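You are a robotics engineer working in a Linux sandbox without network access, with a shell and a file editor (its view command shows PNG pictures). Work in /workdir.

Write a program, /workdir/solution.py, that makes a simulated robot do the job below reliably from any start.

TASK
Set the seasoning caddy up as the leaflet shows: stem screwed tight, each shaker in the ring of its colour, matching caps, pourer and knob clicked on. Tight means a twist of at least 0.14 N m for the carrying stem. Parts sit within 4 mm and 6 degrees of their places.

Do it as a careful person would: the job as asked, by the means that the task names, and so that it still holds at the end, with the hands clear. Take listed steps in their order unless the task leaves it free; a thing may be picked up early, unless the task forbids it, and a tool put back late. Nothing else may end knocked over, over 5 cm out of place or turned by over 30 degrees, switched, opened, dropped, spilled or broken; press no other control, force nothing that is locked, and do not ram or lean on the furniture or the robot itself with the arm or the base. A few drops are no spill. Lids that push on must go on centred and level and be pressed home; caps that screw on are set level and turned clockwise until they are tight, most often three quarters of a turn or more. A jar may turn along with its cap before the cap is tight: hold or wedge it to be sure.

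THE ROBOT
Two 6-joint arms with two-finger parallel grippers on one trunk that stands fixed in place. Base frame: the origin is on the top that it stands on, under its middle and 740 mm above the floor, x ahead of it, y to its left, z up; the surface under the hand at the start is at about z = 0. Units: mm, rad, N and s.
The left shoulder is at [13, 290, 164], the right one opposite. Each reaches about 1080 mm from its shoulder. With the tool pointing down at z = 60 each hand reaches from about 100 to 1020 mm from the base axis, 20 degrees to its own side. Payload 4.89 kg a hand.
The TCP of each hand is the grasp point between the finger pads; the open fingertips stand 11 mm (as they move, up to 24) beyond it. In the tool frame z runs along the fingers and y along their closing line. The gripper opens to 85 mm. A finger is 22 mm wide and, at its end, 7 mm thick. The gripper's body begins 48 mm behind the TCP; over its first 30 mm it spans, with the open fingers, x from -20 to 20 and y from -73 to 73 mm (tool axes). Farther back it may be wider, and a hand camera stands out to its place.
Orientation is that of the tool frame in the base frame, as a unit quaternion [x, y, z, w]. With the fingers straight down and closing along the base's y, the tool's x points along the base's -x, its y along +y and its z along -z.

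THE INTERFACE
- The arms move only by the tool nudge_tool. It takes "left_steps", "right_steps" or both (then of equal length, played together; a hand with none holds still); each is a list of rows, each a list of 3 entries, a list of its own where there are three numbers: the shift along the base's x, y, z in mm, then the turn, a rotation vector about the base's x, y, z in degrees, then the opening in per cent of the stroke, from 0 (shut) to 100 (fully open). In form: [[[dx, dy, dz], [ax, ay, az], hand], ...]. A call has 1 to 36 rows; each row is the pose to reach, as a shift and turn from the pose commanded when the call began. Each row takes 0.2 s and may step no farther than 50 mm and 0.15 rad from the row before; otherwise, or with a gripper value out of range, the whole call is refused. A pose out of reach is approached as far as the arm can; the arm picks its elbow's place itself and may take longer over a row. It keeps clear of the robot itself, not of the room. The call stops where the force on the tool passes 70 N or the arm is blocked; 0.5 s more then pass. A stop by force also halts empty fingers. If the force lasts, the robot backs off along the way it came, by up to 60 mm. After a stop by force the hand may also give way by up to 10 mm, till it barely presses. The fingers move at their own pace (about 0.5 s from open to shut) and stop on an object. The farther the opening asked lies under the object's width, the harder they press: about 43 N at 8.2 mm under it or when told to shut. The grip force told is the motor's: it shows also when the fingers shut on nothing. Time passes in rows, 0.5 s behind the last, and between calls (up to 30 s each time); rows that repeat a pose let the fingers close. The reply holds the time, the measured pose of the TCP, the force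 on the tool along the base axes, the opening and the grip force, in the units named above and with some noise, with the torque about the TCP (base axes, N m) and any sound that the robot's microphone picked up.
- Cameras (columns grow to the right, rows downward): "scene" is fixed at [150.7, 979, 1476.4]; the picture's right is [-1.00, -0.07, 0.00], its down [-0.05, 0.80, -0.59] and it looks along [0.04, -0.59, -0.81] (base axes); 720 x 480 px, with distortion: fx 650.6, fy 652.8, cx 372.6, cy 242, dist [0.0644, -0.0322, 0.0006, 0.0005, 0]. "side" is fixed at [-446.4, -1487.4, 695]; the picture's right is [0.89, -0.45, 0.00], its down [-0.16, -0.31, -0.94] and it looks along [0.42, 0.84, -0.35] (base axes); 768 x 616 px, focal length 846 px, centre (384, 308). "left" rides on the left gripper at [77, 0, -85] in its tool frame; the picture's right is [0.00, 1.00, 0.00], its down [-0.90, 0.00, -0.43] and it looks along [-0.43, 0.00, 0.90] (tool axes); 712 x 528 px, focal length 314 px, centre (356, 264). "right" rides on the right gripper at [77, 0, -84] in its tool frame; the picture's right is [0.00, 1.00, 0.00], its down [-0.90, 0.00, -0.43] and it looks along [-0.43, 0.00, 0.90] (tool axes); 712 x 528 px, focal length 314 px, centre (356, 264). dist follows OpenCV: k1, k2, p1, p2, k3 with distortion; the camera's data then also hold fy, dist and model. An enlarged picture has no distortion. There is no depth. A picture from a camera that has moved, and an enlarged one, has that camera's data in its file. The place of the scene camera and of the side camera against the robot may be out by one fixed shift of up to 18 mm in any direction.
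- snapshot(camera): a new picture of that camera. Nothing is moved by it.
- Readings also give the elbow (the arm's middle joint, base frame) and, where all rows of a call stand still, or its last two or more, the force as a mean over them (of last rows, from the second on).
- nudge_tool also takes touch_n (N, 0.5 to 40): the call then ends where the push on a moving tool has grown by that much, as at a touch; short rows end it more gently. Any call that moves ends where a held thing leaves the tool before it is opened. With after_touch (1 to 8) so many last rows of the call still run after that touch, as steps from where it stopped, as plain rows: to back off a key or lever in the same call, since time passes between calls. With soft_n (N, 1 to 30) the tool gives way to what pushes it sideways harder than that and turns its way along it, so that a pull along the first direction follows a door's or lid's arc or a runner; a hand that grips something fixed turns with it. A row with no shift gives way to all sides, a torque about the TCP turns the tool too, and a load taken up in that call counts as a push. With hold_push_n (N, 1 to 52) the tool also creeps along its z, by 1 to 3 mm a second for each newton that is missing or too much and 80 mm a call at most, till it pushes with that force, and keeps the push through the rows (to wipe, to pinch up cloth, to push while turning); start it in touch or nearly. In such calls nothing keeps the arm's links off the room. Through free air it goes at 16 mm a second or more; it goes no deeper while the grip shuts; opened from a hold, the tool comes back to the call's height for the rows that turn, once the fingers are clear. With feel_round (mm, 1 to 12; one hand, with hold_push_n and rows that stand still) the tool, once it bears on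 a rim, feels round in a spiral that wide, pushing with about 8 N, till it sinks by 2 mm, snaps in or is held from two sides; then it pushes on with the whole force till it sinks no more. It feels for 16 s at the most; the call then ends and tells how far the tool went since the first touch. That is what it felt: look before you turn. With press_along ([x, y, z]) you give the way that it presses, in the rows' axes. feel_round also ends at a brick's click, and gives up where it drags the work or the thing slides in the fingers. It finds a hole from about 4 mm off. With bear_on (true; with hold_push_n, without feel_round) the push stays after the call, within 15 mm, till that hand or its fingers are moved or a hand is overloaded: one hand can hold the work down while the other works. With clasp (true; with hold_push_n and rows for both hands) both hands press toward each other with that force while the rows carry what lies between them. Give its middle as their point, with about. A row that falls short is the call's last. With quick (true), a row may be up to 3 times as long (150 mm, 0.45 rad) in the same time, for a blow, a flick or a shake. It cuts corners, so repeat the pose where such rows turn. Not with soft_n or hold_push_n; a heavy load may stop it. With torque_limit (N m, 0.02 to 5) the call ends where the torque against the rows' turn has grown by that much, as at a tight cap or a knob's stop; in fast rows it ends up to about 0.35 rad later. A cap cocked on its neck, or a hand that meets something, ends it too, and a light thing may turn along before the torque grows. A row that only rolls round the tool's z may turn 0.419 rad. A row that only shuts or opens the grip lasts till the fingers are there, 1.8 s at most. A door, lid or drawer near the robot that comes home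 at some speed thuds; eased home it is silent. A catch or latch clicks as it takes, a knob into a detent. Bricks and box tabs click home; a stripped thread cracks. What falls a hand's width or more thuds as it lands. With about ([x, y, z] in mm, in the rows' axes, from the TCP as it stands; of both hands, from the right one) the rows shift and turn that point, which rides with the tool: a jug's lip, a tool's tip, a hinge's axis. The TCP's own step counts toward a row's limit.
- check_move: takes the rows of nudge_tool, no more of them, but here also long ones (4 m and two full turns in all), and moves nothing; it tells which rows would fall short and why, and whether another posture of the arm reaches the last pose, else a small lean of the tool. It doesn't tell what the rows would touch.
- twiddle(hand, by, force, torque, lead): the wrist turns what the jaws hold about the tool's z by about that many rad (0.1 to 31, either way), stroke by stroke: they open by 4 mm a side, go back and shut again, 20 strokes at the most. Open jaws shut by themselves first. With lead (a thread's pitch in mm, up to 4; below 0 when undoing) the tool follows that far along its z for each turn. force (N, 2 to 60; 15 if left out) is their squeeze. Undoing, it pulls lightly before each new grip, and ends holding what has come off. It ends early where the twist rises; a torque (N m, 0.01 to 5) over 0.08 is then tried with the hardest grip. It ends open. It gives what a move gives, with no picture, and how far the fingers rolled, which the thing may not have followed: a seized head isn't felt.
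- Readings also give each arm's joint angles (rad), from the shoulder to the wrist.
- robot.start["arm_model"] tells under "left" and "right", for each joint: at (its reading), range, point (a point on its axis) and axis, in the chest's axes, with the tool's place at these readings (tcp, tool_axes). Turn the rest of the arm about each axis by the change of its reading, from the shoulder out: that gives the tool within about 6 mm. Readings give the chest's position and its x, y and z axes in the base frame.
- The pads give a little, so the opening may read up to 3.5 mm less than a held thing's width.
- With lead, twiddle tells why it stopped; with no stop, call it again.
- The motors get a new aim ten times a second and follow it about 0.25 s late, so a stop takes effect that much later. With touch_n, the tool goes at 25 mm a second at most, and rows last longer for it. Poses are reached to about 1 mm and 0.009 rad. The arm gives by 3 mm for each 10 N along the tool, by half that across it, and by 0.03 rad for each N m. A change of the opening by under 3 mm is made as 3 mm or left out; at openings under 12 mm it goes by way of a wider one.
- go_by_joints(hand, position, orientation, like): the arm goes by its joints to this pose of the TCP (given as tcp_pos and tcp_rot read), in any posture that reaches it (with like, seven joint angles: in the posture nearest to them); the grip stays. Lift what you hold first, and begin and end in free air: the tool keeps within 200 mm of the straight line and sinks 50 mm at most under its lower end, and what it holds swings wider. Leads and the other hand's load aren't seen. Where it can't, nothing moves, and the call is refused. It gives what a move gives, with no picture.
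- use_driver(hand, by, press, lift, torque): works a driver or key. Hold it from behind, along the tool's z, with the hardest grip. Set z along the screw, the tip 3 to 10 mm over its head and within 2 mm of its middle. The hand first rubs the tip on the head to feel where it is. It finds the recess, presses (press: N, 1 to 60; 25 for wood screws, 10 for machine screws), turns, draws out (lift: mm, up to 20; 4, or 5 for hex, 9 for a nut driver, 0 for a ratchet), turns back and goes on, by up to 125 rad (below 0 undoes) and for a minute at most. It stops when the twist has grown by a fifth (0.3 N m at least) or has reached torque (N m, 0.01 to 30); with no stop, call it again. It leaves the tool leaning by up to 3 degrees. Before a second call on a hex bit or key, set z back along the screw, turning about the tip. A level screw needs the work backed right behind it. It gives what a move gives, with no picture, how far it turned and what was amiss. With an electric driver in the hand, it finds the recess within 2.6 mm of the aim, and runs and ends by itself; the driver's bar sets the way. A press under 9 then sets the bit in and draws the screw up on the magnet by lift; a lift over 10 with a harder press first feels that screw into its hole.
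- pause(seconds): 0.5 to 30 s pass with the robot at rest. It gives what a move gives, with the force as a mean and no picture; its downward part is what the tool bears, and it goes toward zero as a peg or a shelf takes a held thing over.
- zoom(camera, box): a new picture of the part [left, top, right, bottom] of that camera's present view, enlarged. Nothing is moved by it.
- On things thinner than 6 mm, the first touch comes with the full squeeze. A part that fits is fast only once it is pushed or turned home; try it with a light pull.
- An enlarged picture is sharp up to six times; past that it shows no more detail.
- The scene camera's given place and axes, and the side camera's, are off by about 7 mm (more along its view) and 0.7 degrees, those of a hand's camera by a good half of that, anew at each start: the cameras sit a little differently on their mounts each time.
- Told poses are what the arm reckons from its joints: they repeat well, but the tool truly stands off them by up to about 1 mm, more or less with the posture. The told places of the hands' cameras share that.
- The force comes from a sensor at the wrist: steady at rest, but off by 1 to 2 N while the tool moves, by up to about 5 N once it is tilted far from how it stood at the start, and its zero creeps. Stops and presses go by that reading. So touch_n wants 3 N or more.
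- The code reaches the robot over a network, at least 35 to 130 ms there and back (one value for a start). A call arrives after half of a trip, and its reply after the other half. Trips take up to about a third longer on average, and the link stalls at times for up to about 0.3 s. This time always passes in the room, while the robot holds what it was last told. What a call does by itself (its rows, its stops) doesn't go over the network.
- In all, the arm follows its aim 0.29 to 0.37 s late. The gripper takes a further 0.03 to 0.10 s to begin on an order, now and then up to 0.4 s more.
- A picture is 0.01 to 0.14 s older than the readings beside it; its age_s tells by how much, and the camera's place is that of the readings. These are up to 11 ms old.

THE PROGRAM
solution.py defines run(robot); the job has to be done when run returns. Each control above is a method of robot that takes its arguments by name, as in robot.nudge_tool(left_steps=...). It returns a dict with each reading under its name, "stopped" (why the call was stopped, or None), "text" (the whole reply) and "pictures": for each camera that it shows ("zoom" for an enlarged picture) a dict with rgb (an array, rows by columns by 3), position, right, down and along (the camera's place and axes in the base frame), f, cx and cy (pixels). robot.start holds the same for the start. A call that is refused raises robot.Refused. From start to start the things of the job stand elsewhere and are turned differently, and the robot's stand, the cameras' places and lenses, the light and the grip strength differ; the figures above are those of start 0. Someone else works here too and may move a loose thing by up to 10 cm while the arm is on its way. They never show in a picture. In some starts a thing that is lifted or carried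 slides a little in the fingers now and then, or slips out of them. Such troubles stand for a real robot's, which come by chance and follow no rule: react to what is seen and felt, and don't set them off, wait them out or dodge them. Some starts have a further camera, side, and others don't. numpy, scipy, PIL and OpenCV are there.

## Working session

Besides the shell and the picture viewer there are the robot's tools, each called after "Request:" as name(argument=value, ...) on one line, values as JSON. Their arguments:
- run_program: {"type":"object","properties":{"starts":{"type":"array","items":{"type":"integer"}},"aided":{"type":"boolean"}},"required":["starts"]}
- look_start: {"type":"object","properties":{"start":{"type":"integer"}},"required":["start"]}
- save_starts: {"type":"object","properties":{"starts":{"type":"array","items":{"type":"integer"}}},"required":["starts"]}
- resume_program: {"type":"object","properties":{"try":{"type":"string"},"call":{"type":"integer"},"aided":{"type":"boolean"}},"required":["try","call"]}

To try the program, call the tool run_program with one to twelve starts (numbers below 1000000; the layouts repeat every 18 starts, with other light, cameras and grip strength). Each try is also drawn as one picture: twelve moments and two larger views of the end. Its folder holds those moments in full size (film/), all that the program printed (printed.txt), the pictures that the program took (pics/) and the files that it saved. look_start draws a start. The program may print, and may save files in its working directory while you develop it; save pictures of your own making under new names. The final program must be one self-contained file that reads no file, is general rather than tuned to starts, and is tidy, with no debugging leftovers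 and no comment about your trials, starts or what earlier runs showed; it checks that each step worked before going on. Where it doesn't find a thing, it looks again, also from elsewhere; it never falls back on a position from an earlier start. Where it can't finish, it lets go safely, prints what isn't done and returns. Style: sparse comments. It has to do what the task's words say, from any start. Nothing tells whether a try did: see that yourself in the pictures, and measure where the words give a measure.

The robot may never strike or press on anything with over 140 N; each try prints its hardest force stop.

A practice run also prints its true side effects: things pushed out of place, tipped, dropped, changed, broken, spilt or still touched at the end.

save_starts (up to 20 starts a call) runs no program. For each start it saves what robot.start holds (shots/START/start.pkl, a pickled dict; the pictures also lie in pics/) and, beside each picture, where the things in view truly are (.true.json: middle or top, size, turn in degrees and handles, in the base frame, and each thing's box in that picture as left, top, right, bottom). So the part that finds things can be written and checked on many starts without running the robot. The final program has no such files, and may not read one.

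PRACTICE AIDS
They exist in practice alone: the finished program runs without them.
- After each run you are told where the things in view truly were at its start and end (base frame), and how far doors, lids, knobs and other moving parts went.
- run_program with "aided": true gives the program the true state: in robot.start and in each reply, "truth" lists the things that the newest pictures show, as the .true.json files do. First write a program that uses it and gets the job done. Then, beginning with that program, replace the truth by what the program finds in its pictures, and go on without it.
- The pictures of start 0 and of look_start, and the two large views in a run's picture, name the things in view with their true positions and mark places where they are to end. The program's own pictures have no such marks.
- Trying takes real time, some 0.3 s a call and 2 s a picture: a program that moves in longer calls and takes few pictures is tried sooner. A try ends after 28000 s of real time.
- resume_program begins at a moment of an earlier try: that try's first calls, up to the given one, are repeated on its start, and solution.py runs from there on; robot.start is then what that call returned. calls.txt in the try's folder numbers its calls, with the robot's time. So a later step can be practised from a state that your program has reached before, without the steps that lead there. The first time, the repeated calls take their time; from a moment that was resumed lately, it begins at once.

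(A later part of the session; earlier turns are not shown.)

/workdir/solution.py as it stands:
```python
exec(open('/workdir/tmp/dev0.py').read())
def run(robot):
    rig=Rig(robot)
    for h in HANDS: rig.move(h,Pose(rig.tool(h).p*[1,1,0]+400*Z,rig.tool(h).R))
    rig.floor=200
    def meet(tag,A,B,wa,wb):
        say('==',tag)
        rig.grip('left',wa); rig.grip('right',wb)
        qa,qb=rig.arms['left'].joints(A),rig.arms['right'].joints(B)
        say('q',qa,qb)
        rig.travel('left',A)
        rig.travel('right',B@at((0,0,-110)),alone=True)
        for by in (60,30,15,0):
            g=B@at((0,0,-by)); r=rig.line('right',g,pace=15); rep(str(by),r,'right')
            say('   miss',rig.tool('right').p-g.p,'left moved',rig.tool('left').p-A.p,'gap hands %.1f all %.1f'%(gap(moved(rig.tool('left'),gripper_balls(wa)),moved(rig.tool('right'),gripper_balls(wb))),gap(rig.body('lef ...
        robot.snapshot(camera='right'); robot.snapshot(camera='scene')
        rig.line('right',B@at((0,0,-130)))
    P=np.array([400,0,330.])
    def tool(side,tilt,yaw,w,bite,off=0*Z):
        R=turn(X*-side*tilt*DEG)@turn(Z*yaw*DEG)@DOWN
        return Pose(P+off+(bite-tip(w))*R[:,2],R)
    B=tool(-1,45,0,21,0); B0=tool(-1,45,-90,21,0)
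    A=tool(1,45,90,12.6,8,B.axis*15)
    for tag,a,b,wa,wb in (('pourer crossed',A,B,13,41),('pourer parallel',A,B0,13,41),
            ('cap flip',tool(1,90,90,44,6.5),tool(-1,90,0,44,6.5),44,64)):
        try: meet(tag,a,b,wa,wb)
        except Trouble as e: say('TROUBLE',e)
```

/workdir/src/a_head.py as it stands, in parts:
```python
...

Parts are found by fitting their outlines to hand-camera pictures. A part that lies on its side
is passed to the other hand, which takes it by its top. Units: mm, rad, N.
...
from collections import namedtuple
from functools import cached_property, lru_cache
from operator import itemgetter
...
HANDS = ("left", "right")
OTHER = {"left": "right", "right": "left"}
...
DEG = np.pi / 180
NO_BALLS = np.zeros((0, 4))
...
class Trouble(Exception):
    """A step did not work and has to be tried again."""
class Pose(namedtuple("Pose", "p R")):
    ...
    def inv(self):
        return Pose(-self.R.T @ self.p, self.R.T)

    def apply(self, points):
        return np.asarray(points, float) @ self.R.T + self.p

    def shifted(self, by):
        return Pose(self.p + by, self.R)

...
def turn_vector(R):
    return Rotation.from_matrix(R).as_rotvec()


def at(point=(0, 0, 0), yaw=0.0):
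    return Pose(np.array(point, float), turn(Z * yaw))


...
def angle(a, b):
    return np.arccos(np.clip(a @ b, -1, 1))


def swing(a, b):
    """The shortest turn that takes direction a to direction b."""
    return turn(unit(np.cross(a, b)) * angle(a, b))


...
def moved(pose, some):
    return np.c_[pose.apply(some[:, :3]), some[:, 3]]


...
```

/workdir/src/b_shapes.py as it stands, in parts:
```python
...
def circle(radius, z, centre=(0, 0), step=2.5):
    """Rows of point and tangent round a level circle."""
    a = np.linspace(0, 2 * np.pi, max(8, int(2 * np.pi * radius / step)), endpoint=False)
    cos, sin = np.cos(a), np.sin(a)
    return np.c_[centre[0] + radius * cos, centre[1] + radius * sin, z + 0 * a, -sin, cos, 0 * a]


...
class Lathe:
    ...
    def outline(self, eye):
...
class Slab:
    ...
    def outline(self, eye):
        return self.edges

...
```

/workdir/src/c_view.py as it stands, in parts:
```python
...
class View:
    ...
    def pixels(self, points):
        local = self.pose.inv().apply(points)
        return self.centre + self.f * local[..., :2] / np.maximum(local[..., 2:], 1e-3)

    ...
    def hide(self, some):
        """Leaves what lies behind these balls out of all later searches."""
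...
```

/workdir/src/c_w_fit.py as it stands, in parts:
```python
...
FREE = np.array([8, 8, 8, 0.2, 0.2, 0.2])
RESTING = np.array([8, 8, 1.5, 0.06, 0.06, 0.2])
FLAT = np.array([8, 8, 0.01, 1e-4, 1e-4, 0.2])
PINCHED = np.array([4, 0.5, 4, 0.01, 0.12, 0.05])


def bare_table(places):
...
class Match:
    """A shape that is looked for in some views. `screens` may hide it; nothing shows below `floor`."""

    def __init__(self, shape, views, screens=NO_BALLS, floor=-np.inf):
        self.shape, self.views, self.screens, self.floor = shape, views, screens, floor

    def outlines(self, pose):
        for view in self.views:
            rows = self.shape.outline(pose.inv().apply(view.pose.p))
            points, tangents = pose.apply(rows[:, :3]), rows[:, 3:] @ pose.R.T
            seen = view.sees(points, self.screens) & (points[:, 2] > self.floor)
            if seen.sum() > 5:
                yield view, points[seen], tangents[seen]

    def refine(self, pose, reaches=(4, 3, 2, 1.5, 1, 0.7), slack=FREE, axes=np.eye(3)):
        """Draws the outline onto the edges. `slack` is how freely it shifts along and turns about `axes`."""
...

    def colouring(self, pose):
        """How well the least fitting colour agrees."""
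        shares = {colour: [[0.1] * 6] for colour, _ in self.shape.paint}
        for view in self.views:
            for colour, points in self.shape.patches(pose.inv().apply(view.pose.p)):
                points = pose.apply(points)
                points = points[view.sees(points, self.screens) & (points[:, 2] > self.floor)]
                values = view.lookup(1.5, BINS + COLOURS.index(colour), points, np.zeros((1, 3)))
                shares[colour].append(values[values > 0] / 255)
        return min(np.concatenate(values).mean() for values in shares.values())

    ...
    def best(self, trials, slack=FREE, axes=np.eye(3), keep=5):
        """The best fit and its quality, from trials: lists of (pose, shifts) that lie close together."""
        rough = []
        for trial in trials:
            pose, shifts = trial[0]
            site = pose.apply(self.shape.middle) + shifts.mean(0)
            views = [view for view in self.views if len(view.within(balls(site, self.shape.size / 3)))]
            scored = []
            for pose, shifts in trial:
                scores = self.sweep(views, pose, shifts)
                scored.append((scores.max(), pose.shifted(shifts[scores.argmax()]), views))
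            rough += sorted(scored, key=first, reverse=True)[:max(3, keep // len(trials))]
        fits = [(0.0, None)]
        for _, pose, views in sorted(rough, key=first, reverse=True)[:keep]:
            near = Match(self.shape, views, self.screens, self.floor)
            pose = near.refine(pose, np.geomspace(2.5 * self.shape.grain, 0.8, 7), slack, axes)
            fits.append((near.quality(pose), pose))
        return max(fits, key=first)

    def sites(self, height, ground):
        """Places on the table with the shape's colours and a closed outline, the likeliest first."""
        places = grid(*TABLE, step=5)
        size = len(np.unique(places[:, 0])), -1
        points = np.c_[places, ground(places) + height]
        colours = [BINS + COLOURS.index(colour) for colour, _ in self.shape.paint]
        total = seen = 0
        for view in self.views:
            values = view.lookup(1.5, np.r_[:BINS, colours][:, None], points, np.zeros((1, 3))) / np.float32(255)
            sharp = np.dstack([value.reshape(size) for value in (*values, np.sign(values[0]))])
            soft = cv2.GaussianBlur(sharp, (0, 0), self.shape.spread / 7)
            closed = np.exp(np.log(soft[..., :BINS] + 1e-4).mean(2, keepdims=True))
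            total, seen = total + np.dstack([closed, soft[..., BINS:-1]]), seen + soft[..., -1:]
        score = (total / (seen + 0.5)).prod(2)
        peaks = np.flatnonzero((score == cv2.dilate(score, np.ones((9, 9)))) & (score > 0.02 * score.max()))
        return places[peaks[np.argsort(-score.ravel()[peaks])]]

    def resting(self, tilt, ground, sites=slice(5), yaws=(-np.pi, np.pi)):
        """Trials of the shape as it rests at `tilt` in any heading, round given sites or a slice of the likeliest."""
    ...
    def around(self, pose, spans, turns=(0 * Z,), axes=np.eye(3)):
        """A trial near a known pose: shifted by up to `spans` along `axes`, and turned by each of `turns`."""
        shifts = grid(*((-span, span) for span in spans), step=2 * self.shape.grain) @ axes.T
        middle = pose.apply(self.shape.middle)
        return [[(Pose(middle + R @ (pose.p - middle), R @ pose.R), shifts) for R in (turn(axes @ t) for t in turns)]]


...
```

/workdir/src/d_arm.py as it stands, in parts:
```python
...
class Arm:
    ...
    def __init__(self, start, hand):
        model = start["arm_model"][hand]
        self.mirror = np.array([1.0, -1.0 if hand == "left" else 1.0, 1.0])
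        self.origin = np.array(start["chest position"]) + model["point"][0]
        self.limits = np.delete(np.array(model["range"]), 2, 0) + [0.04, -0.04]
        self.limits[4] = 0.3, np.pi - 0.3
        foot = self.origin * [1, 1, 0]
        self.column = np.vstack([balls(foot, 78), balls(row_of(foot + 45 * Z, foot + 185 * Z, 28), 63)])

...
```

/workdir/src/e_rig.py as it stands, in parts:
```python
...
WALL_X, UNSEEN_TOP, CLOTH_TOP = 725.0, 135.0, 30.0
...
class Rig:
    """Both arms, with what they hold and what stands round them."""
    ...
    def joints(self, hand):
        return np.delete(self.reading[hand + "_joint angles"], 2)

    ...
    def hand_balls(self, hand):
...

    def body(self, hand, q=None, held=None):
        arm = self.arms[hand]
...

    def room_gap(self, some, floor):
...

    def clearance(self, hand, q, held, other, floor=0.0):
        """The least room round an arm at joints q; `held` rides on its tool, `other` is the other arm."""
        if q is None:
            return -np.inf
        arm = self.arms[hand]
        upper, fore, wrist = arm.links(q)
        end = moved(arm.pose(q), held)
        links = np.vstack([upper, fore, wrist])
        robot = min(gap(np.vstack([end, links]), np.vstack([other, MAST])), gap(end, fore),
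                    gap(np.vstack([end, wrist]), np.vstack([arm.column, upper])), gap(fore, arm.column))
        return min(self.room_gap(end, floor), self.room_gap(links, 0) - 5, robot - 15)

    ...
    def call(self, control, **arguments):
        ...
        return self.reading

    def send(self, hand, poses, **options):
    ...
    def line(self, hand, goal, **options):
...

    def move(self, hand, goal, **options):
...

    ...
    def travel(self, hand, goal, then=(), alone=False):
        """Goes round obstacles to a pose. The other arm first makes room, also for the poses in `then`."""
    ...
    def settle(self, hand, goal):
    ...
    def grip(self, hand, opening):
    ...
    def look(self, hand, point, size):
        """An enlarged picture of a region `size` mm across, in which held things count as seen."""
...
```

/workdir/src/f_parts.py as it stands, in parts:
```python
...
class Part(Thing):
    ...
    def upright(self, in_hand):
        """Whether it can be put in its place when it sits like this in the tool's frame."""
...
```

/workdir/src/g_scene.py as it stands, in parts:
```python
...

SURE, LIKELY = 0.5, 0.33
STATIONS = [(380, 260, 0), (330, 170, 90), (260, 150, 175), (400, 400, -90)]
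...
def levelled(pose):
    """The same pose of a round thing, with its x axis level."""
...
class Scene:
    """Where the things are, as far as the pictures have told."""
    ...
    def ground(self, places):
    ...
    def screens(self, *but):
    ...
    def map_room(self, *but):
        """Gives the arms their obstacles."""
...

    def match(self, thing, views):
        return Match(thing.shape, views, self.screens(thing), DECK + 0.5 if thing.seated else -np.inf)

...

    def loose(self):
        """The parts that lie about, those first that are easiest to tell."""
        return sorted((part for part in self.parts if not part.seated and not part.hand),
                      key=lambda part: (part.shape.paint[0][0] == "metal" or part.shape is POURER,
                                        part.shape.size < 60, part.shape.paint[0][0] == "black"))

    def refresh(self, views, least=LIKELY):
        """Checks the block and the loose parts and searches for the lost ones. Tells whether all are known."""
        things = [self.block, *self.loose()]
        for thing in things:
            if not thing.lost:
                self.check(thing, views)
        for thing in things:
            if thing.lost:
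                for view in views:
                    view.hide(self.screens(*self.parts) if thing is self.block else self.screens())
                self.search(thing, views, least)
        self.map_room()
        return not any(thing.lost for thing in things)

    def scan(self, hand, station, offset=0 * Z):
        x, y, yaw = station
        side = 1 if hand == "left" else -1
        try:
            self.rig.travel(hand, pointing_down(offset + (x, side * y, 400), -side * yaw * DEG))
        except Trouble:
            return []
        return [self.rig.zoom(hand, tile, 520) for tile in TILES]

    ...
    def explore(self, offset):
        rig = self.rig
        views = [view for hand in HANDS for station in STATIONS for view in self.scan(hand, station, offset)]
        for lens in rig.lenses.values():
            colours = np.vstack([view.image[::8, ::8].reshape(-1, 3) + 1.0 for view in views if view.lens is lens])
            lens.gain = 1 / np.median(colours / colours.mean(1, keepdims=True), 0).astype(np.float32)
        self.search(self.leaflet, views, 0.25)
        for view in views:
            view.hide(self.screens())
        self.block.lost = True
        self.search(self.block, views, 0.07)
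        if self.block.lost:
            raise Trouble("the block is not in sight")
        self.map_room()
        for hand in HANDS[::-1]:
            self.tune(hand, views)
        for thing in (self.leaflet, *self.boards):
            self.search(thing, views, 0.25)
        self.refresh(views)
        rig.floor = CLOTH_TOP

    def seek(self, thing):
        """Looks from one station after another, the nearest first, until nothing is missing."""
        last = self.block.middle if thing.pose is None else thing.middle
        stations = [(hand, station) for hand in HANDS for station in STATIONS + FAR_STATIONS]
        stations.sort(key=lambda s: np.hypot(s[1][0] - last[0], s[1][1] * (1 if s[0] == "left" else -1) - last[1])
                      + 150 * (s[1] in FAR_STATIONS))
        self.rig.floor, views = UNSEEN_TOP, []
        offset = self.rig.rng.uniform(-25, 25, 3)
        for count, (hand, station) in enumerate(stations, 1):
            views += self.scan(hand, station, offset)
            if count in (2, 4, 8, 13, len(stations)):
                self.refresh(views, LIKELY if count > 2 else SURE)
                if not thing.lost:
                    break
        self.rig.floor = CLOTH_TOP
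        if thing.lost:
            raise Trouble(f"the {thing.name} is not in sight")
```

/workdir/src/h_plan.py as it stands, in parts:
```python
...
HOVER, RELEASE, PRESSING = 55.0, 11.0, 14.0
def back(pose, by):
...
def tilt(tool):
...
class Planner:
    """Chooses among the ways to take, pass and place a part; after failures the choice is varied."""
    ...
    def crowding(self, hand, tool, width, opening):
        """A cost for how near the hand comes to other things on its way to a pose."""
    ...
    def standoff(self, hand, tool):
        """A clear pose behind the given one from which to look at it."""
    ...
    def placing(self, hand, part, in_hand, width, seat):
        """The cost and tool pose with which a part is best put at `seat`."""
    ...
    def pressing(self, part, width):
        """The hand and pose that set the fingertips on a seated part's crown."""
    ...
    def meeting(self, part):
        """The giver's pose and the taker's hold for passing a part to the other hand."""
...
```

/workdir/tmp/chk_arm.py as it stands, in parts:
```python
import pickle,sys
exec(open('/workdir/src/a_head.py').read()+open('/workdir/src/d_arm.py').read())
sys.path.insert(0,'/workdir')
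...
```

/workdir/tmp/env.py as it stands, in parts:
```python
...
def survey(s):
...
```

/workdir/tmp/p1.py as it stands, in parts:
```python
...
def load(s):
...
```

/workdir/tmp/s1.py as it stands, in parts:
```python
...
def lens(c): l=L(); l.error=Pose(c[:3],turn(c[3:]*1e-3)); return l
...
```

View /workdir/tmp/a.png

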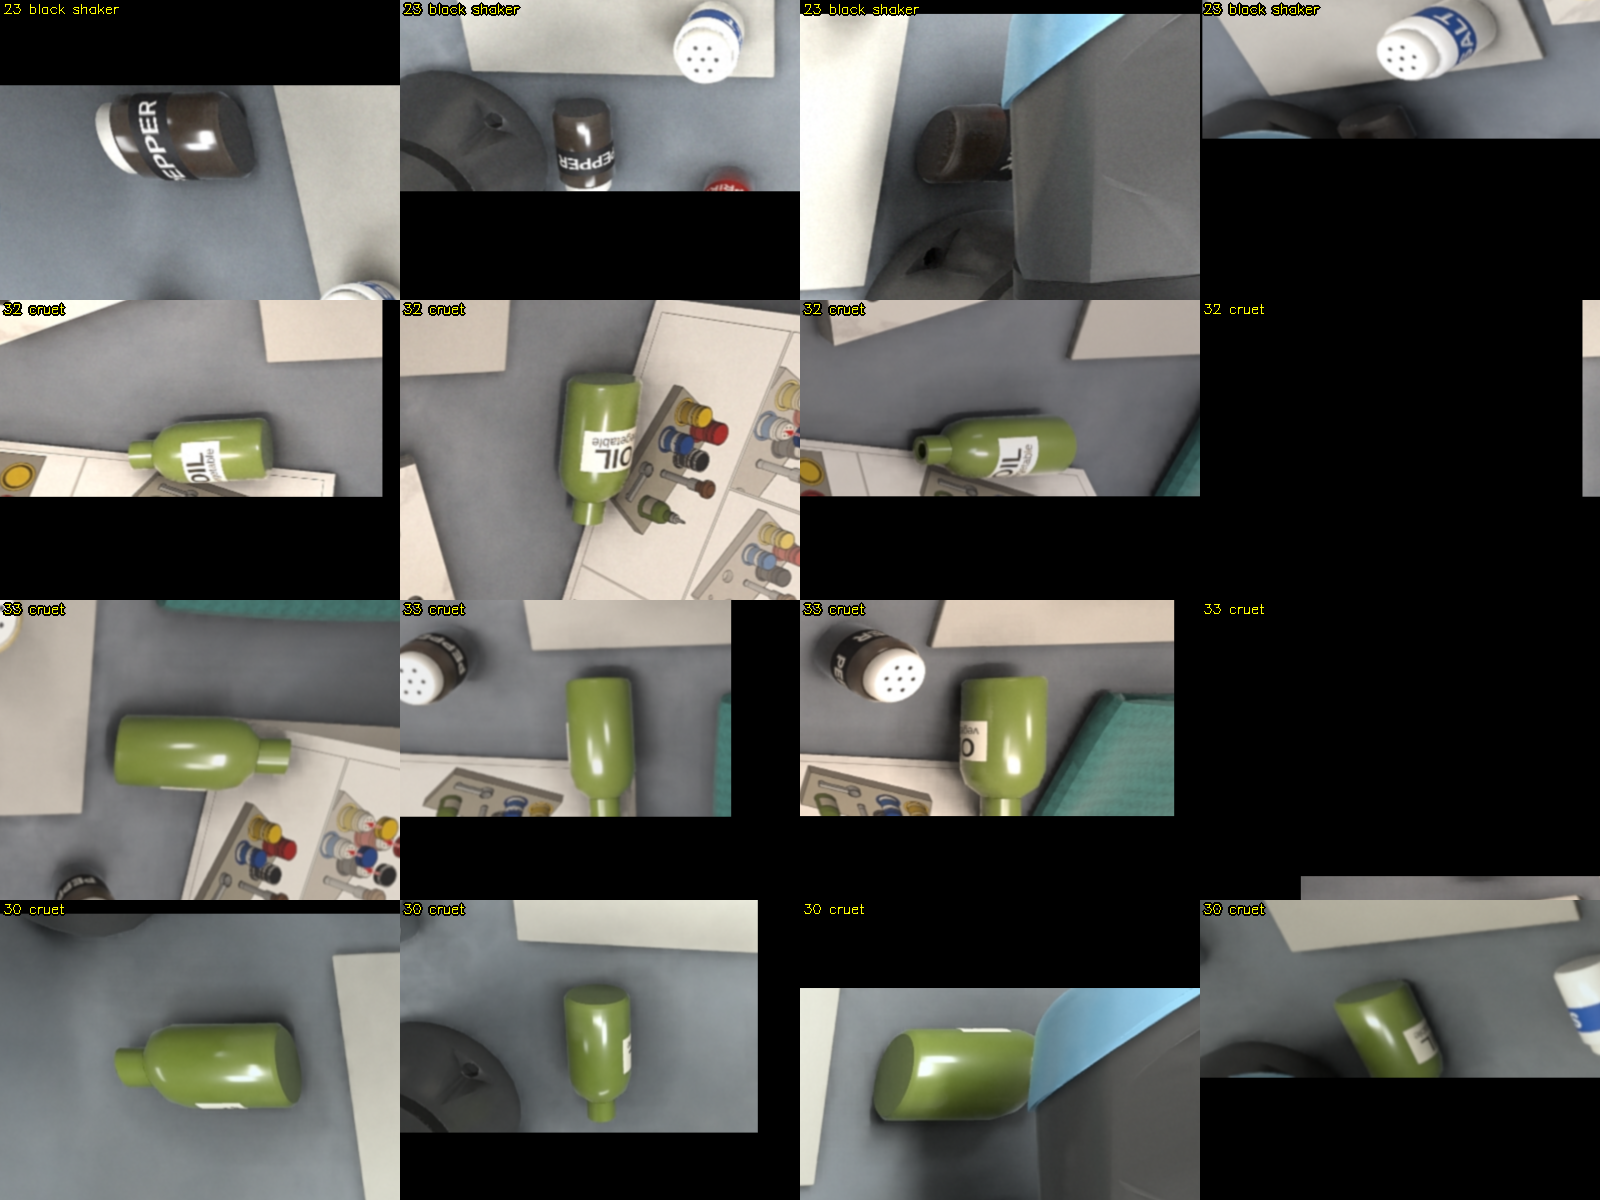

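```bash
cd /workdir
python3 - <<'EOF'
p='/workdir/src/e_rig.py'; s=open(p).read()
s=s.replace("self.room_gap(links, 0) - 5, robot - 15)","self.room_gap(links, 0) - 5, 2.5 * (robot - 14))")
open(p,'w').write(s)

p='/workdir/src/c_w_fit.py'; s=open(p).read()
s=s.replace('''    def colouring(self, pose):
        """How well the least fitting colour agrees."""
        shares = {colour: [[0.1] * 6] for colour, _ in self.shape.paint}''','''    def colouring(self, pose):
        """How well the least fitting colour agrees."""
        shares = {colour: [[self.trust] * 6] for colour, _ in self.shape.paint}''')
s=s.replace('''    """A shape that is looked for in some views. `screens` may hide it; nothing shows below `floor`."""

    def __init__(self, shape, views, screens=NO_BALLS, floor=-np.inf):
        self.shape, self.views, self.screens, self.floor = shape, views, screens, floor
''','''    """A shape that is looked for in some views. `screens` may hide it and nothing shows below `floor`;
    a colour that cannot be seen counts as agreeing by `trust`."""

    def __init__(self, shape, views, screens=NO_BALLS, floor=-np.inf, trust=0.2):
        self.shape, self.views, self.screens, self.floor, self.trust = shape, views, screens, floor, trust
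''')
s=s.replace("near = Match(self.shape, views, self.screens, self.floor)","near = Match(self.shape, views, self.screens, self.floor, self.trust)")
s=s.replace('''    def sites(self, height, ground):''','''    def shown(self, pose):
        """The share of the outline that is open to the best view."""
        return max((len(points) / len(self.shape.outline(pose.inv().apply(view.pose.p)))
                    for view, points, _ in self.outlines(pose)), default=0)

    def track(self, pose, spans, turns, slack, axes=np.eye(3)):
        """The quality and pose of a shape that has stayed near `pose`; a fit farther off has to be clearly better."""
        near = self.refine(pose, slack=slack, axes=axes)
        fits = [(self.quality(near), near)]
        if fits[0][0] < 0.7:
            fits.append(self.best(self.around(pose, spans, turns, axes), slack, axes, keep=3))
        quality, fit = fits[-1] if fits[-1][0] > 1.1 * fits[0][0] else fits[0]
        return quality, Pose(fit.p, swing(pose.axis, fit.axis) @ pose.R) if self.shape.round else fit

    def sites(self, height, ground):''')
s=s.replace('''PINCHED = np.array([4, 0.5, 4, 0.01, 0.12, 0.05])
''','''PINCHED = np.array([4, 0.5, 4, 0.01, 0.12, 0.05])
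SEATED = np.array([2, 2, 0.7, 0.003, 0.003, 0.01])
''')
open(p,'w').write(s)

p='/workdir/src/g_scene.py'; s=open(p).read()
a=s.index("    def match(self, thing, views):"); b=s.index("    def loose(self):")
s=s[:a]+'''    def match(self, thing, views, trust=0.4):
        return Match(thing.shape, views, self.screens(thing), DECK + 0.5 if thing.seated else -np.inf, trust)

    def check(self, thing, views, aimed=False):
        """Follows a thing that the views show well, or marks it as lost."""
        match, part = self.match(thing, views), isinstance(thing, Part)
        if aimed or match.shown(thing.pose) > (0.75 if part else 0.3):
            turns = np.outer(range(-20, 21, 5), Z * DEG) if part else np.outer((-2, 0, 2), Z * DEG)
            quality, pose = match.track(thing.pose, (12, 12, 0), turns, RESTING if part else FLAT)
            thing.lost = quality < LIKELY
            if not thing.lost:
                thing.pose = pose

    def search(self, thing, views, least=LIKELY):
        """Looks all over the views for a thing; a less usual way to rest needs a better fit."""
        match, part = self.match(thing, views, 0.2), isinstance(thing, Part)
        batches = [slice(5), slice(5, 14)] if thing.sites is None else [thing.sites]
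        best = least, None
        for tilts, weight in ((thing.tilts[:2], 1), (thing.tilts[2:], 0.85)):
            for sites, lean in itertools.product(batches, tilts):
                if best[1] is None or part and best[0] < SURE:
                    trials = match.resting(lean * DEG, self.ground if part else bare_table, sites,
                                           np.radians(thing.yaws))
                    quality, pose = match.best(trials, FREE if part else FLAT)
                    for place in thing.doubts if pose else ():
                        quality *= 1 - 0.15 * (np.linalg.norm(pose.apply(thing.shape.middle) - place) < 15)
                    best = max(best, (weight * quality, pose), key=first)
        if best[1]:
            thing.pose, thing.lost = best[1], False
        return best[0]

'''+s[b:]
a=s.index("    def refresh(self, views"); b=s.index("    def scan(self")
s=s[:a]+'''    def refresh(self, views, aimed=None):
        """Checks the block and the loose parts, and searches these views for those that have gone."""
        things = [thing for thing in (self.block, *self.loose()) if not thing.lost]
        for thing in things:
            self.check(thing, views, thing is aimed)
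        self.find([thing for thing in things if thing.lost], views, SURE)

    def find(self, things, views, least=LIKELY):
        for thing in things:
            for view in views:
                view.hide(self.screens(*self.parts) if thing is self.block else self.screens())
            self.search(thing, views, least)
        self.map_room()

    def missing(self):
        return [thing for thing in (self.block, *self.loose()) if thing.lost]

'''+s[b:]
s=s.replace('''        self.refresh(views)
        rig.floor = CLOTH_TOP
''','''        self.find(self.missing(), views)
        rig.floor = CLOTH_TOP
''')
s=s.replace('''                self.refresh(views, LIKELY if count > 2 else SURE)
                if not thing.lost:
                    break''','''                self.find(self.missing(), views, LIKELY if count > 2 else SURE)
                if not thing.lost:
                    break''')
s=s.replace("SURE, LIKELY = 0.5, 0.33","SURE, LIKELY = 0.45, 0.33")
open(p,'w').write(s)
EOF
cat > src/i_job.py <<'EOF'
# ---------------------------------------------------------------- the job

SQUEEZE, TWIST, PITCH, TRIES = 9.0, 0.24, 1.0, 10


def apart(a, b):
    """How far two tool poses are from each other, a degree counting as a millimetre."""
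    return np.linalg.norm(a.p - b.p) + np.linalg.norm(turn_vector(a.R @ b.R.T)) / DEG


class Job:
    def __init__(self, robot):
        self.rig = Rig(robot)
        self.scene = Scene(self.rig)
        self.planner = Planner(self.scene)
        self.troubles = Trouble, robot.Refused

    def seat(self, part):
        return self.scene.block.pose @ part.seat

    def carry(self, part, hand, in_hand):
        part.hand, part.in_hand = hand, in_hand
        self.rig.load[hand] = moved(in_hand, part.shape.balls)
        self.scene.map_room()

    def let_go(self, hand):
        self.rig.load[hand] = NO_BALLS
        self.rig.grip(hand, self.rig.width(hand) + RELEASE)
        self.rig.move(hand, back(self.rig.tool(hand), 65), pace=12)

    def close_in(self, hand, goal, width):
        """Moves the open fingers round a part and shuts them on it."""
        rig = self.rig
        opening = rig.asked[hand]
        rig.line(hand, goal, pace=5, touch_n=6)
        if np.linalg.norm(rig.tool(hand).p - goal.p) > 3.5:
            raise Trouble("the fingers met something")
        rig.grip(hand, width - SQUEEZE)
        if not -4.5 < rig.width(hand) - width < 3:
            rig.grip(hand, opening)
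            raise Trouble("the fingers did not get the part")

    def pick(self, part):
        rig, scene, planner = self.rig, self.scene, self.planner
        for _ in range(4):
            if part.shape.round:
                part.pose = levelled(part.pose)
            scene.map_room(part)
            grasp = planner.grasp(part)
            scene.map_room()
            if grasp is None:
                raise Trouble(f"there is no room to take the {part.name}")
            hand, hold, opening = grasp
            planned = part.pose @ hold.pose
            if abs(rig.width(hand) - opening) > 2:
                rig.grip(hand, opening)
            rig.travel(hand, planner.standoff(hand, planned), then=[planned, back(planned, 45)])
            views = [rig.look(hand, part.middle, 250)]
            scene.refresh(views, part)
            if part.lost:
                part.doubts.append(part.middle)
                raise Trouble(f"the {part.name} is not where it was")
            scene.map_room(part)
            goal = part.pose @ hold.pose
            if apart(goal, planned) < 15 and planner.crowding(hand, goal, hold.width, opening) < np.inf:
                break
        else:
            raise Trouble(f"the {part.name} does not stay in one place")
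        rig.move(hand, back(goal, 45), pace=25)
        scene.check(part, [rig.look(hand, part.middle, part.shape.size + 60), *views], True)
        if part.lost or apart(part.pose @ hold.pose, goal) > 15:
            raise Trouble(f"the {part.name} has moved")
        goal = part.pose @ hold.pose
        rig.settle(hand, back(goal, 45))
        self.close_in(hand, goal, hold.width)
        part.origin = part.pose
        self.carry(part, hand, hold.pose.inv())
        rig.move(hand, rig.tool(hand).shifted(50 * Z), pace=12)

    def refit(self, part, views):
        """Finds how a part sits in the fingers."""
        tool = self.rig.tool(part.hand)
        match, pose = self.scene.match(part, views), tool @ part.in_hand
        for span, lean in ((9, 24), (18, 60)):
            turns = np.outer(range(-lean, lean + 1, 6), Y * DEG)
            quality, fit = match.track(pose, (span, 0, span), turns, PINCHED, tool.R)
            if quality > LIKELY:
                self.carry(part, part.hand, tool.inv() @ fit)
                break

    def hand_over(self, part):
        rig, giver, taker = self.rig, part.hand, OTHER[part.hand]
        self.refit(part, [rig.look(giver, part.middle, part.shape.size + 60)])
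        pose, hold = self.planner.meeting(part)
        rig.grip(taker, hold.width + 20)
        rig.travel(giver, pose)
        views = [rig.look(giver, (pose @ part.in_hand).apply(part.shape.middle), part.shape.size + 60)]
        before = part.in_hand
        self.refit(part, views)
        if apart(before, part.in_hand) > 6:
            raise Trouble(f"the {part.name} slid in the fingers")
        goal = part.pose @ hold.pose
        rig.travel(taker, back(goal, 80), alone=True)
        rig.move(taker, back(goal, 45), pace=25)
        view = rig.look(taker, part.middle, part.shape.size + 60)
        quality, seen = self.scene.match(part, [view]).track(part.pose, (3, 3, 3), [0 * Z], SEATED * [1, 1, 3, 5, 5, 1])
        if quality > LIKELY and apart(seen, part.pose) < 8:
            goal = seen @ hold.pose
        rig.settle(taker, back(goal, 45))
        self.close_in(taker, goal, hold.width)
        self.carry(part, taker, hold.pose.inv())
        self.let_go(giver)

    def aim(self, part, view):
        """The tool pose that seats a held part, by a view of both the part and what it goes onto."""
        scene, base = self.scene, part.base
        self.refit(part, [view])
        seat = scene.match(scene.block, [view]).refine(scene.block.pose, (2, 1.5, 1, 0.7), SEATED) @ part.seat
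        if base is not scene.block:
            match, expected = scene.match(base, [view]), seat @ part.seat.inv() @ base.seat
            seen = match.refine(expected, (2, 1.5, 1, 0.7), SEATED * [0.3, 0.3, 0.1, 1, 1, 1])
            seat = seat.shifted(np.clip(seen.p - expected.p, -1, 1) * [1, 1, 0])
        R = swing(part.pose.axis, Z) @ part.pose.R if part.shape.round else seat.R
        return Pose(seat.p, R) @ part.in_hand.inv()

    def push(self, hand, force, **options):
        self.rig.send(hand, [self.rig.tool(hand)] * 8, hold_push_n=force, press_along=[0, 0, -1], **options)

    def insert(self, part, goal):
        """Lowers a held part into its place. Tells how far short of home it ends."""
        rig, hand, snaps = self.rig, part.hand, self.rig.snaps

        def short():
            return rig.tool(hand).p[2] - goal.p[2]

        rig.line(hand, goal.shifted(-1.5 * Z), pace=2, touch_n=4)
        if short() > part.entry - 5:
            self.push(hand, 10, feel_round=5)
        if short() > part.entry - 5:
            raise Trouble(f"the {part.name} did not go in")
        if part.fastening == "click" and rig.snaps == snaps:
            self.push(hand, 20)
        elif short() > (6 if part.fastening == "screw" else 2) and rig.snaps == snaps:
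            self.push(hand, 8)
        return short()

    def screw(self, part, hand):
        """Turns the stem until the twist is reached."""
        for _ in range(7):
            stopped = self.rig.call("twiddle", hand=hand, by=12, force=20, torque=TWIST, lead=PITCH)["stopped"]
            if stopped:
                return "torque asked" in stopped
        return False

    def place(self, part):
        rig, scene, hand = self.rig, self.scene, part.hand
        for _ in range(3):
            _, planned = self.planner.placing(hand, part, part.in_hand, rig.width(hand), self.seat(part))
            if planned is None:
                return False
            rig.travel(hand, planned.shifted((part.entry + HOVER) * Z), then=[planned])
            view = rig.look(hand, self.seat(part).apply(part.entry * Z), 250)
            self.refit(part, [view])
            scene.refresh([view], scene.block)
            if scene.block.lost:
                raise Trouble("the block is not where it was")
            goal = self.aim(part, view)
            if not part.upright(part.in_hand):
                return False
            width = rig.width(hand)
            if apart(goal, planned) < 12 and self.planner.crowding(hand, goal.shifted(3 * Z), width, width + 6) < np.inf:
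                break
        else:
            return False
        rig.move(hand, goal.shifted((part.entry + 7) * Z), pace=15)
        goal = self.aim(part, rig.look(hand, self.seat(part).apply((part.entry + part.shape.top / 3) * Z), 140))
        rig.settle(hand, goal.shifted((part.entry + 5) * Z))
        snaps = rig.snaps
        short = self.insert(part, goal)
        part.hand, part.seated, rig.load[hand] = None, True, NO_BALLS
        if part.fastening == "screw":
            firm = self.screw(part, hand) and rig.tool(hand).p[2] - goal.p[2] < 3
            rig.asked[hand] = rig.width(hand)
        else:
            firm = rig.snaps > snaps if part.fastening else short < 3
        self.let_go(hand)
        part.done = self.inspect(part, [rig.look(hand, self.seat(part).apply(part.shape.middle), 160)]) and firm
        return True

    def inspect(self, part, views):
        """Whether a part is seen in its place. One that is not there counts as lost."""
        self.scene.map_room()
        match, seat = self.scene.match(part, views), self.seat(part)
        quality, pose = match.track(seat, (3, 3, 3), [0 * Z], FREE / 3)
        if quality < 0.25:
            part.seated, part.lost = False, True
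        off = np.linalg.norm(pose.apply(part.shape.middle) - seat.apply(part.shape.middle))
        return part.seated and off < 3.5 and angle(pose.axis, Z) < 5 * DEG

    def press(self, part):
        """Presses a part that sits loosely in its place home with the fingertips."""
        rig, scene, snaps = self.rig, self.scene, self.rig.snaps
        scene.map_room(part)
        hand, goal = self.planner.pressing(part, PRESSING)
        scene.map_room()
        rig.grip(hand, PRESSING)
        rig.travel(hand, back(goal, 50), then=[goal])
        rig.settle(hand, back(goal, 35))
        rig.line(hand, back(goal, -2), pace=3, touch_n=4)
        for force in (32, 50) if part.fastening else (10,):
            if rig.snaps == snaps and rig.tool(hand).p[2] - goal.p[2] < part.entry:
                self.push(hand, force)
        home = abs(rig.tool(hand).p[2] - goal.p[2]) < 3
        rig.move(hand, back(goal, 70), pace=12)
        part.done = self.inspect(part, [rig.look(hand, part.middle, 160)]) and home
        if not part.done:
            part.seated = False
            raise Trouble(f"the {part.name} did not go home")

    def set_down(self, part):
        """Stands a held part on the table where it came from."""
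        rig, hand, seat = self.rig, part.hand, part.origin
        if part.upright(part.in_hand):
            place = seat.apply(part.shape.middle)[:2]
            seat = at((*place, self.scene.ground(place[None])[0]), np.arctan2(seat.R[1, 0], seat.R[0, 0]))
        _, goal = self.planner.placing(hand, part, part.in_hand, rig.width(hand), seat)
        goal = goal or seat @ part.in_hand.inv()
        rig.travel(hand, goal.shifted(60 * Z), then=[goal])
        rig.line(hand, goal.shifted(-3 * Z), pace=4, touch_n=4)
        part.pose, part.hand = rig.tool(hand) @ part.in_hand, None
        self.let_go(hand)
        self.scene.map_room()

    def advance(self, part):
        """Does the next thing that a part needs."""
        scene = self.scene
        if scene.block.lost:
            scene.seek(scene.block)
        elif part.hand:
            if not (part.upright(part.in_hand) and self.place(part)):
                part.tries += part.upright(part.in_hand)
                self.hand_over(part)
        elif part.seated:
            self.press(part)
        elif part.lost:
            scene.seek(part)
        else:
            self.pick(part)

    def recover(self, part):
        """Draws the hands back after a mishap."""
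        rig = self.rig
        if part.hand and not len(rig.load[part.hand]):
            part.pose, part.hand, part.lost = rig.tool(part.hand) @ part.in_hand, None, True
            rig.call("pause", seconds=4)
        self.scene.map_room()
        for hand in sorted(HANDS, key=lambda hand: hand == part.hand):
            tool, held, other = rig.tool(hand), rig.hand_balls(hand), rig.body(OTHER[hand])
            away = tool.shifted(45 * Z) if hand == part.hand else back(tool, 45)
            now, then = (rig.clearance(hand, rig.arms[hand].joints(pose), held, other) for pose in (tool, away))
            if now < min(then, 20):
                rig.line(hand, away, pace=12)

    def install(self, part):
        failed = False
        while not part.done and part.tries < TRIES:
            try:
                if failed:
                    failed = False
                    self.recover(part)
                self.advance(part)
            except self.troubles:
                failed, part.tries = True, part.tries + 1

    def run(self):
        rig, scene = self.rig, self.scene
        for hand in HANDS:
            rig.line(hand, Pose(rig.tool(hand).p * [1, 1, 0] + 400 * Z, rig.tool(hand).R))
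        for attempt in range(4):
            try:
                scene.explore(rig.rng.uniform(-40, 40, 3) * (attempt > 0))
                break
            except self.troubles:
                pass
        else:
            return
        for part in scene.parts:
            if part.base is scene.block or part.base.done:
                self.install(part)


def run(robot):
    job = Job(robot)
    job.run()
    left = [part.name for part in job.scene.parts if not part.done]
    print("Not done: " + ", ".join(left) if left else "The caddy is set up.")
EOF
cat > tmp/devwrap.py <<'EOF'


# ======== development instrumentation ========
import pickle,time,traceback,os,json
np.set_printoptions(precision=1,suppress=True,linewidth=200)
LOG=open('log.txt','w',buffering=1)
DEV=dict(calls=0,t=0,n=0,job=None,depth=0)
def say(*a): print(f"[{DEV['t']:6.1f} #{DEV['calls']} cpu{time.process_time():.0f}]"+' '*DEV['depth'],*a,file=LOG)
def ps(P): return 'None' if P is None else f"{P.p} ax{np.round(P.axis*100).astype(int)}"
class Proxy:
    def __init__(s,r): s.r=r; s.start=r.start; s.Refused=r.Refused
    def __getattr__(s,n):
        def f(**k):
            try: r=getattr(s.r,n)(**k)
            except s.Refused as e: say('REFUSED',n,str(e)[:200]); raise
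            DEV['calls']+=1; DEV['t']=r.get('time',DEV['t'])
            if n!='zoom':
                h=k.get('hand') or ('left' if 'left_steps' in k else 'right')
                o={a:b for a,b in k.items() if 'steps' not in a and a not in('press_along','hand')}
                x={a:b for a,b in r.items() if not a.startswith(('time','left','right','chest','text','stopped','pictures','truth'))}
                if o or r.get('stopped') or x: say(f"  . {h[0]} {o} pos{r[h+'_tcp_pos']} F{r[h+'_force']} w{r[h+'_width']}",str(r['stopped'] or '').replace('stopped in ','')[:95],*x.values())
            return r
        return f
def wrap(cls,name,show=None,enter=False):
    f=getattr(cls,name)
    def g(self,*a,**k):
        nm=' '.join(x.name if isinstance(x,Thing) else x for x in a if isinstance(x,(Thing,str)))
        if enter: say(name,nm); DEV['depth']+=1
        try: r=f(self,*a,**k)
        except Trouble as e:
            if not hasattr(e,'told'): e.told=1; say('TROUBLE in',name,nm,':',e)
            raise
        finally: DEV['depth']-=enter
        if show:
            m=show(self,r,*a,**k)
            if m: say(name,nm,m)
        return r
    setattr(cls,name,g)
for n in ('pick','hand_over','place','press','set_down','recover','advance','roll_clear','review','finish','tighten'):
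    if hasattr(Job,n): wrap(Job,n,enter=n!='advance')
for n in ('explore','seek'): wrap(Scene,n,enter=True)
wrap(Scene,'tune',lambda s,r,h,v: f"err {s.rig.lenses[h].error.p} {turn_vector(s.rig.lenses[h].error.R)/DEG} block {ps(s.block.pose)}")
wrap(Scene,'search',lambda s,r,t,*a,**k: f"q{r:.2f} "+('LOST' if t.lost else f"{t.middle} ax{np.round(t.pose.axis*100).astype(int)}"))
wrap(Planner,'grasp',lambda s,r,p: 'none' if r is None else f"{r[0]} w{r[1].width} op{r[2]} tilt{tilt(p.pose@r[1].pose):.0f} lean{angle(r[1].pose.axis,-Z)/DEG:.0f}")
wrap(Job,'insert',lambda s,r,p,g: f"short {r:.1f} side {(s.rig.tool(p.hand).p-g.p)[:2]}")
wrap(Job,'aim',lambda s,r,p,v: f"goal {r.p} seat {(r@p.in_hand).p-s.seat(p).p} in_hand {ps(p.in_hand)}")
wrap(Rig,'travel')
os.makedirs('fits',exist_ok=True)
def overlay(view,shape,pose,screens,floor,tag):
    im=view.image.copy()
    for _,P,_ in Match(shape,[view],screens,floor).outlines(pose):
        for u in view.pixels(P): cv2.circle(im,(int(u[0]*4),int(u[1]*4)),5,(255,0,255),-1,cv2.LINE_AA,2)
    cv2.putText(im,tag,(3,20),0,.7,(0,0,0),4); cv2.putText(im,tag,(3,20),0,.7,(255,255,0),2)
    DEV['n']+=1; cv2.imwrite(f"fits/{DEV['calls']:04d}_{DEV['n']:03d}_{tag.split(' q')[0].replace(' ','_')}.jpg",im[...,::-1],[1,80])
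_track=Match.track
def track(self,pose,*a,**k):
    q,fit=_track(self,pose,*a,**k); sc=DEV['job'].scene
    th=[t for t in (sc.block,*sc.parts) if t.shape is self.shape][0]
    d=fit.apply(self.shape.middle)-pose.apply(self.shape.middle); da=angle(fit.axis,pose.axis)/DEG
    if th is DEV.get('part') or q<.4 or np.linalg.norm(d)>2.5:
        say(f"  ~ {th.name} q{q:.2f} d{d} {da:.1f}deg"); overlay(self.views[0],self.shape,fit,self.screens,self.floor,f"{th.name} q{q:.2f}")
    return q,fit
Match.track=track
_zoom=Rig.zoom
def zoom(self,*a,**k):
    v=_zoom(self,*a,**k)
    pickle.dump(dict(told=tuple(v.told),f=v.f,centre=v.centre,depth=v.depth,blind=v.blind.astype('f4'),hand=a[0],tool=tuple(self.tool(a[0])),error=tuple(v.lens.error),gain=v.lens.gain,state=state(DEV['job'])),open(f"fits/{DEV['calls']:04d}.pkl",'wb'))
    return v
Rig.zoom=zoom
KEYS=('pose','lost','seated','hand','doubts','in_hand','origin','done','tries')
def plain(v): return ('P',*v) if isinstance(v,Pose) else v
def posed(v): return Pose(*v[1:]) if isinstance(v,tuple) and v and isinstance(v[0],str) else v
def things(job): sc=job.scene; return [sc.leaflet,sc.block,*sc.boards,*sc.parts]
def state(job):
    r=job.rig
    return dict(things=[{k:plain(getattr(t,k)) for k in KEYS if hasattr(t,k)} for t in things(job)],asked=dict(r.asked),load=dict(r.load),floor=r.floor,
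                lenses={h:(tuple(l.error),l.gain) for h,l in r.lenses.items()},reading={k:v for k,v in r.reading.items() if k not in('pictures','text','arm_model')},calls=DEV['calls'])
def restore(job,S):
    r=job.rig
    for t,d in zip(things(job),S['things']):
        for k,v in d.items(): setattr(t,k,posed(v))
    r.asked,r.load,r.floor=S['asked'],S['load'],S['floor']
    for h,(e,g) in S['lenses'].items(): r.lenses[h].error=Pose(*e); r.lenses[h].gain=g
    job.scene.map_room()
_advance=Job.advance
def advance(self,part):
    DEV['part']=part
    if os.path.exists('/workdir/tmp/STOP'): raise KeyboardInterrupt
    pickle.dump(state(self),open(f"fits/state_{DEV['calls']}.pkl",'wb'))
    return _advance(self,part)
Job.advance=advance
def run(robot):
    robot=Proxy(robot)
    try:
        if not robot.start.get('pictures',{}).get('left') or RESUME:
            src,n=RESUME; now=robot.start
            robot.start=pickle.load(open(f'/workdir/runs/{src}/fits/start.pkl','rb'))
            pickle.dump(robot.start,open('fits/start.pkl','wb'))
            DEV['job']=job=Job(robot); job.rig.reading=now; DEV['calls']=n
            restore(job,pickle.load(open(f'/workdir/runs/{src}/fits/state_{n}.pkl','rb')))
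            job.survey=lambda: True
        else:
            S=dict(robot.start); S['pictures']={h:{k:(v*0 if k=='rgb' else v) for k,v in S['pictures'][h].items()} for h in HANDS}
            pickle.dump(S,open('fits/start.pkl','wb'))
            DEV['job']=job=Job(robot)
        HOOK(job)
        job.run()
        say('END not done:',[p.name for p in job.scene.parts if not p.done],'tries',{p.name:p.tries for p in job.scene.parts if p.tries})
    except KeyboardInterrupt: say('STOPPED')
    except Exception: say('CRASH',traceback.format_exc())
RESUME=None
def HOOK(job): pass
EOF
python3 - <<'EOF'
p='/workdir/src/i_job.py'; s=open(p).read()
a=s.index("    def run(self):"); b=s.index("def run(robot):")
s=s[:a]+'''    def survey(self):
        rig = self.rig
        for hand in HANDS:
            rig.line(hand, Pose(rig.tool(hand).p * [1, 1, 0] + 400 * Z, rig.tool(hand).R))
        for attempt in range(4):
            with suppress(*self.troubles):
                self.scene.explore(rig.rng.uniform(-40, 40, 3) * (attempt > 0))
                return True
        return False

    def run(self):
        if self.survey():
            for part in self.scene.parts:
                if part.base is self.scene.block or part.base.done:
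                    self.install(part)


'''+s[b:]
open(p,'w').write(s)
p='/workdir/src/a_head.py'; s=open(p).read()
s=s.replace("from functools import","from contextlib import suppress\nfrom functools import")
open(p,'w').write(s)
EOF
cat > build.sh <<'EOF'
#!/bin/bash
# build.sh            -> final solution.py
# build.sh dev [code] -> with instrumentation, and extra code appended
cd /workdir
cat $(ls src/*.py | LC_ALL=C sort) > solution.py
if [ "$1" = dev ]; then cat tmp/devwrap.py >> solution.py; echo "$2" >> solution.py; fi
rm -f tmp/STOP
python3 -m py_compile solution.py && wc -l solution.py
EOF
chmod +x build.sh; ./build.sh dev
python3 -m pyflakes solution.py 2>&1 | head; nproc; free -m
```

```text
1758 solution.py
python3.13: No module named pyflakes
2
               total        used        free      shared  buff/cache   available
Mem:            3984         325        3268          13         611        3659
Swap:              0           0           0
```

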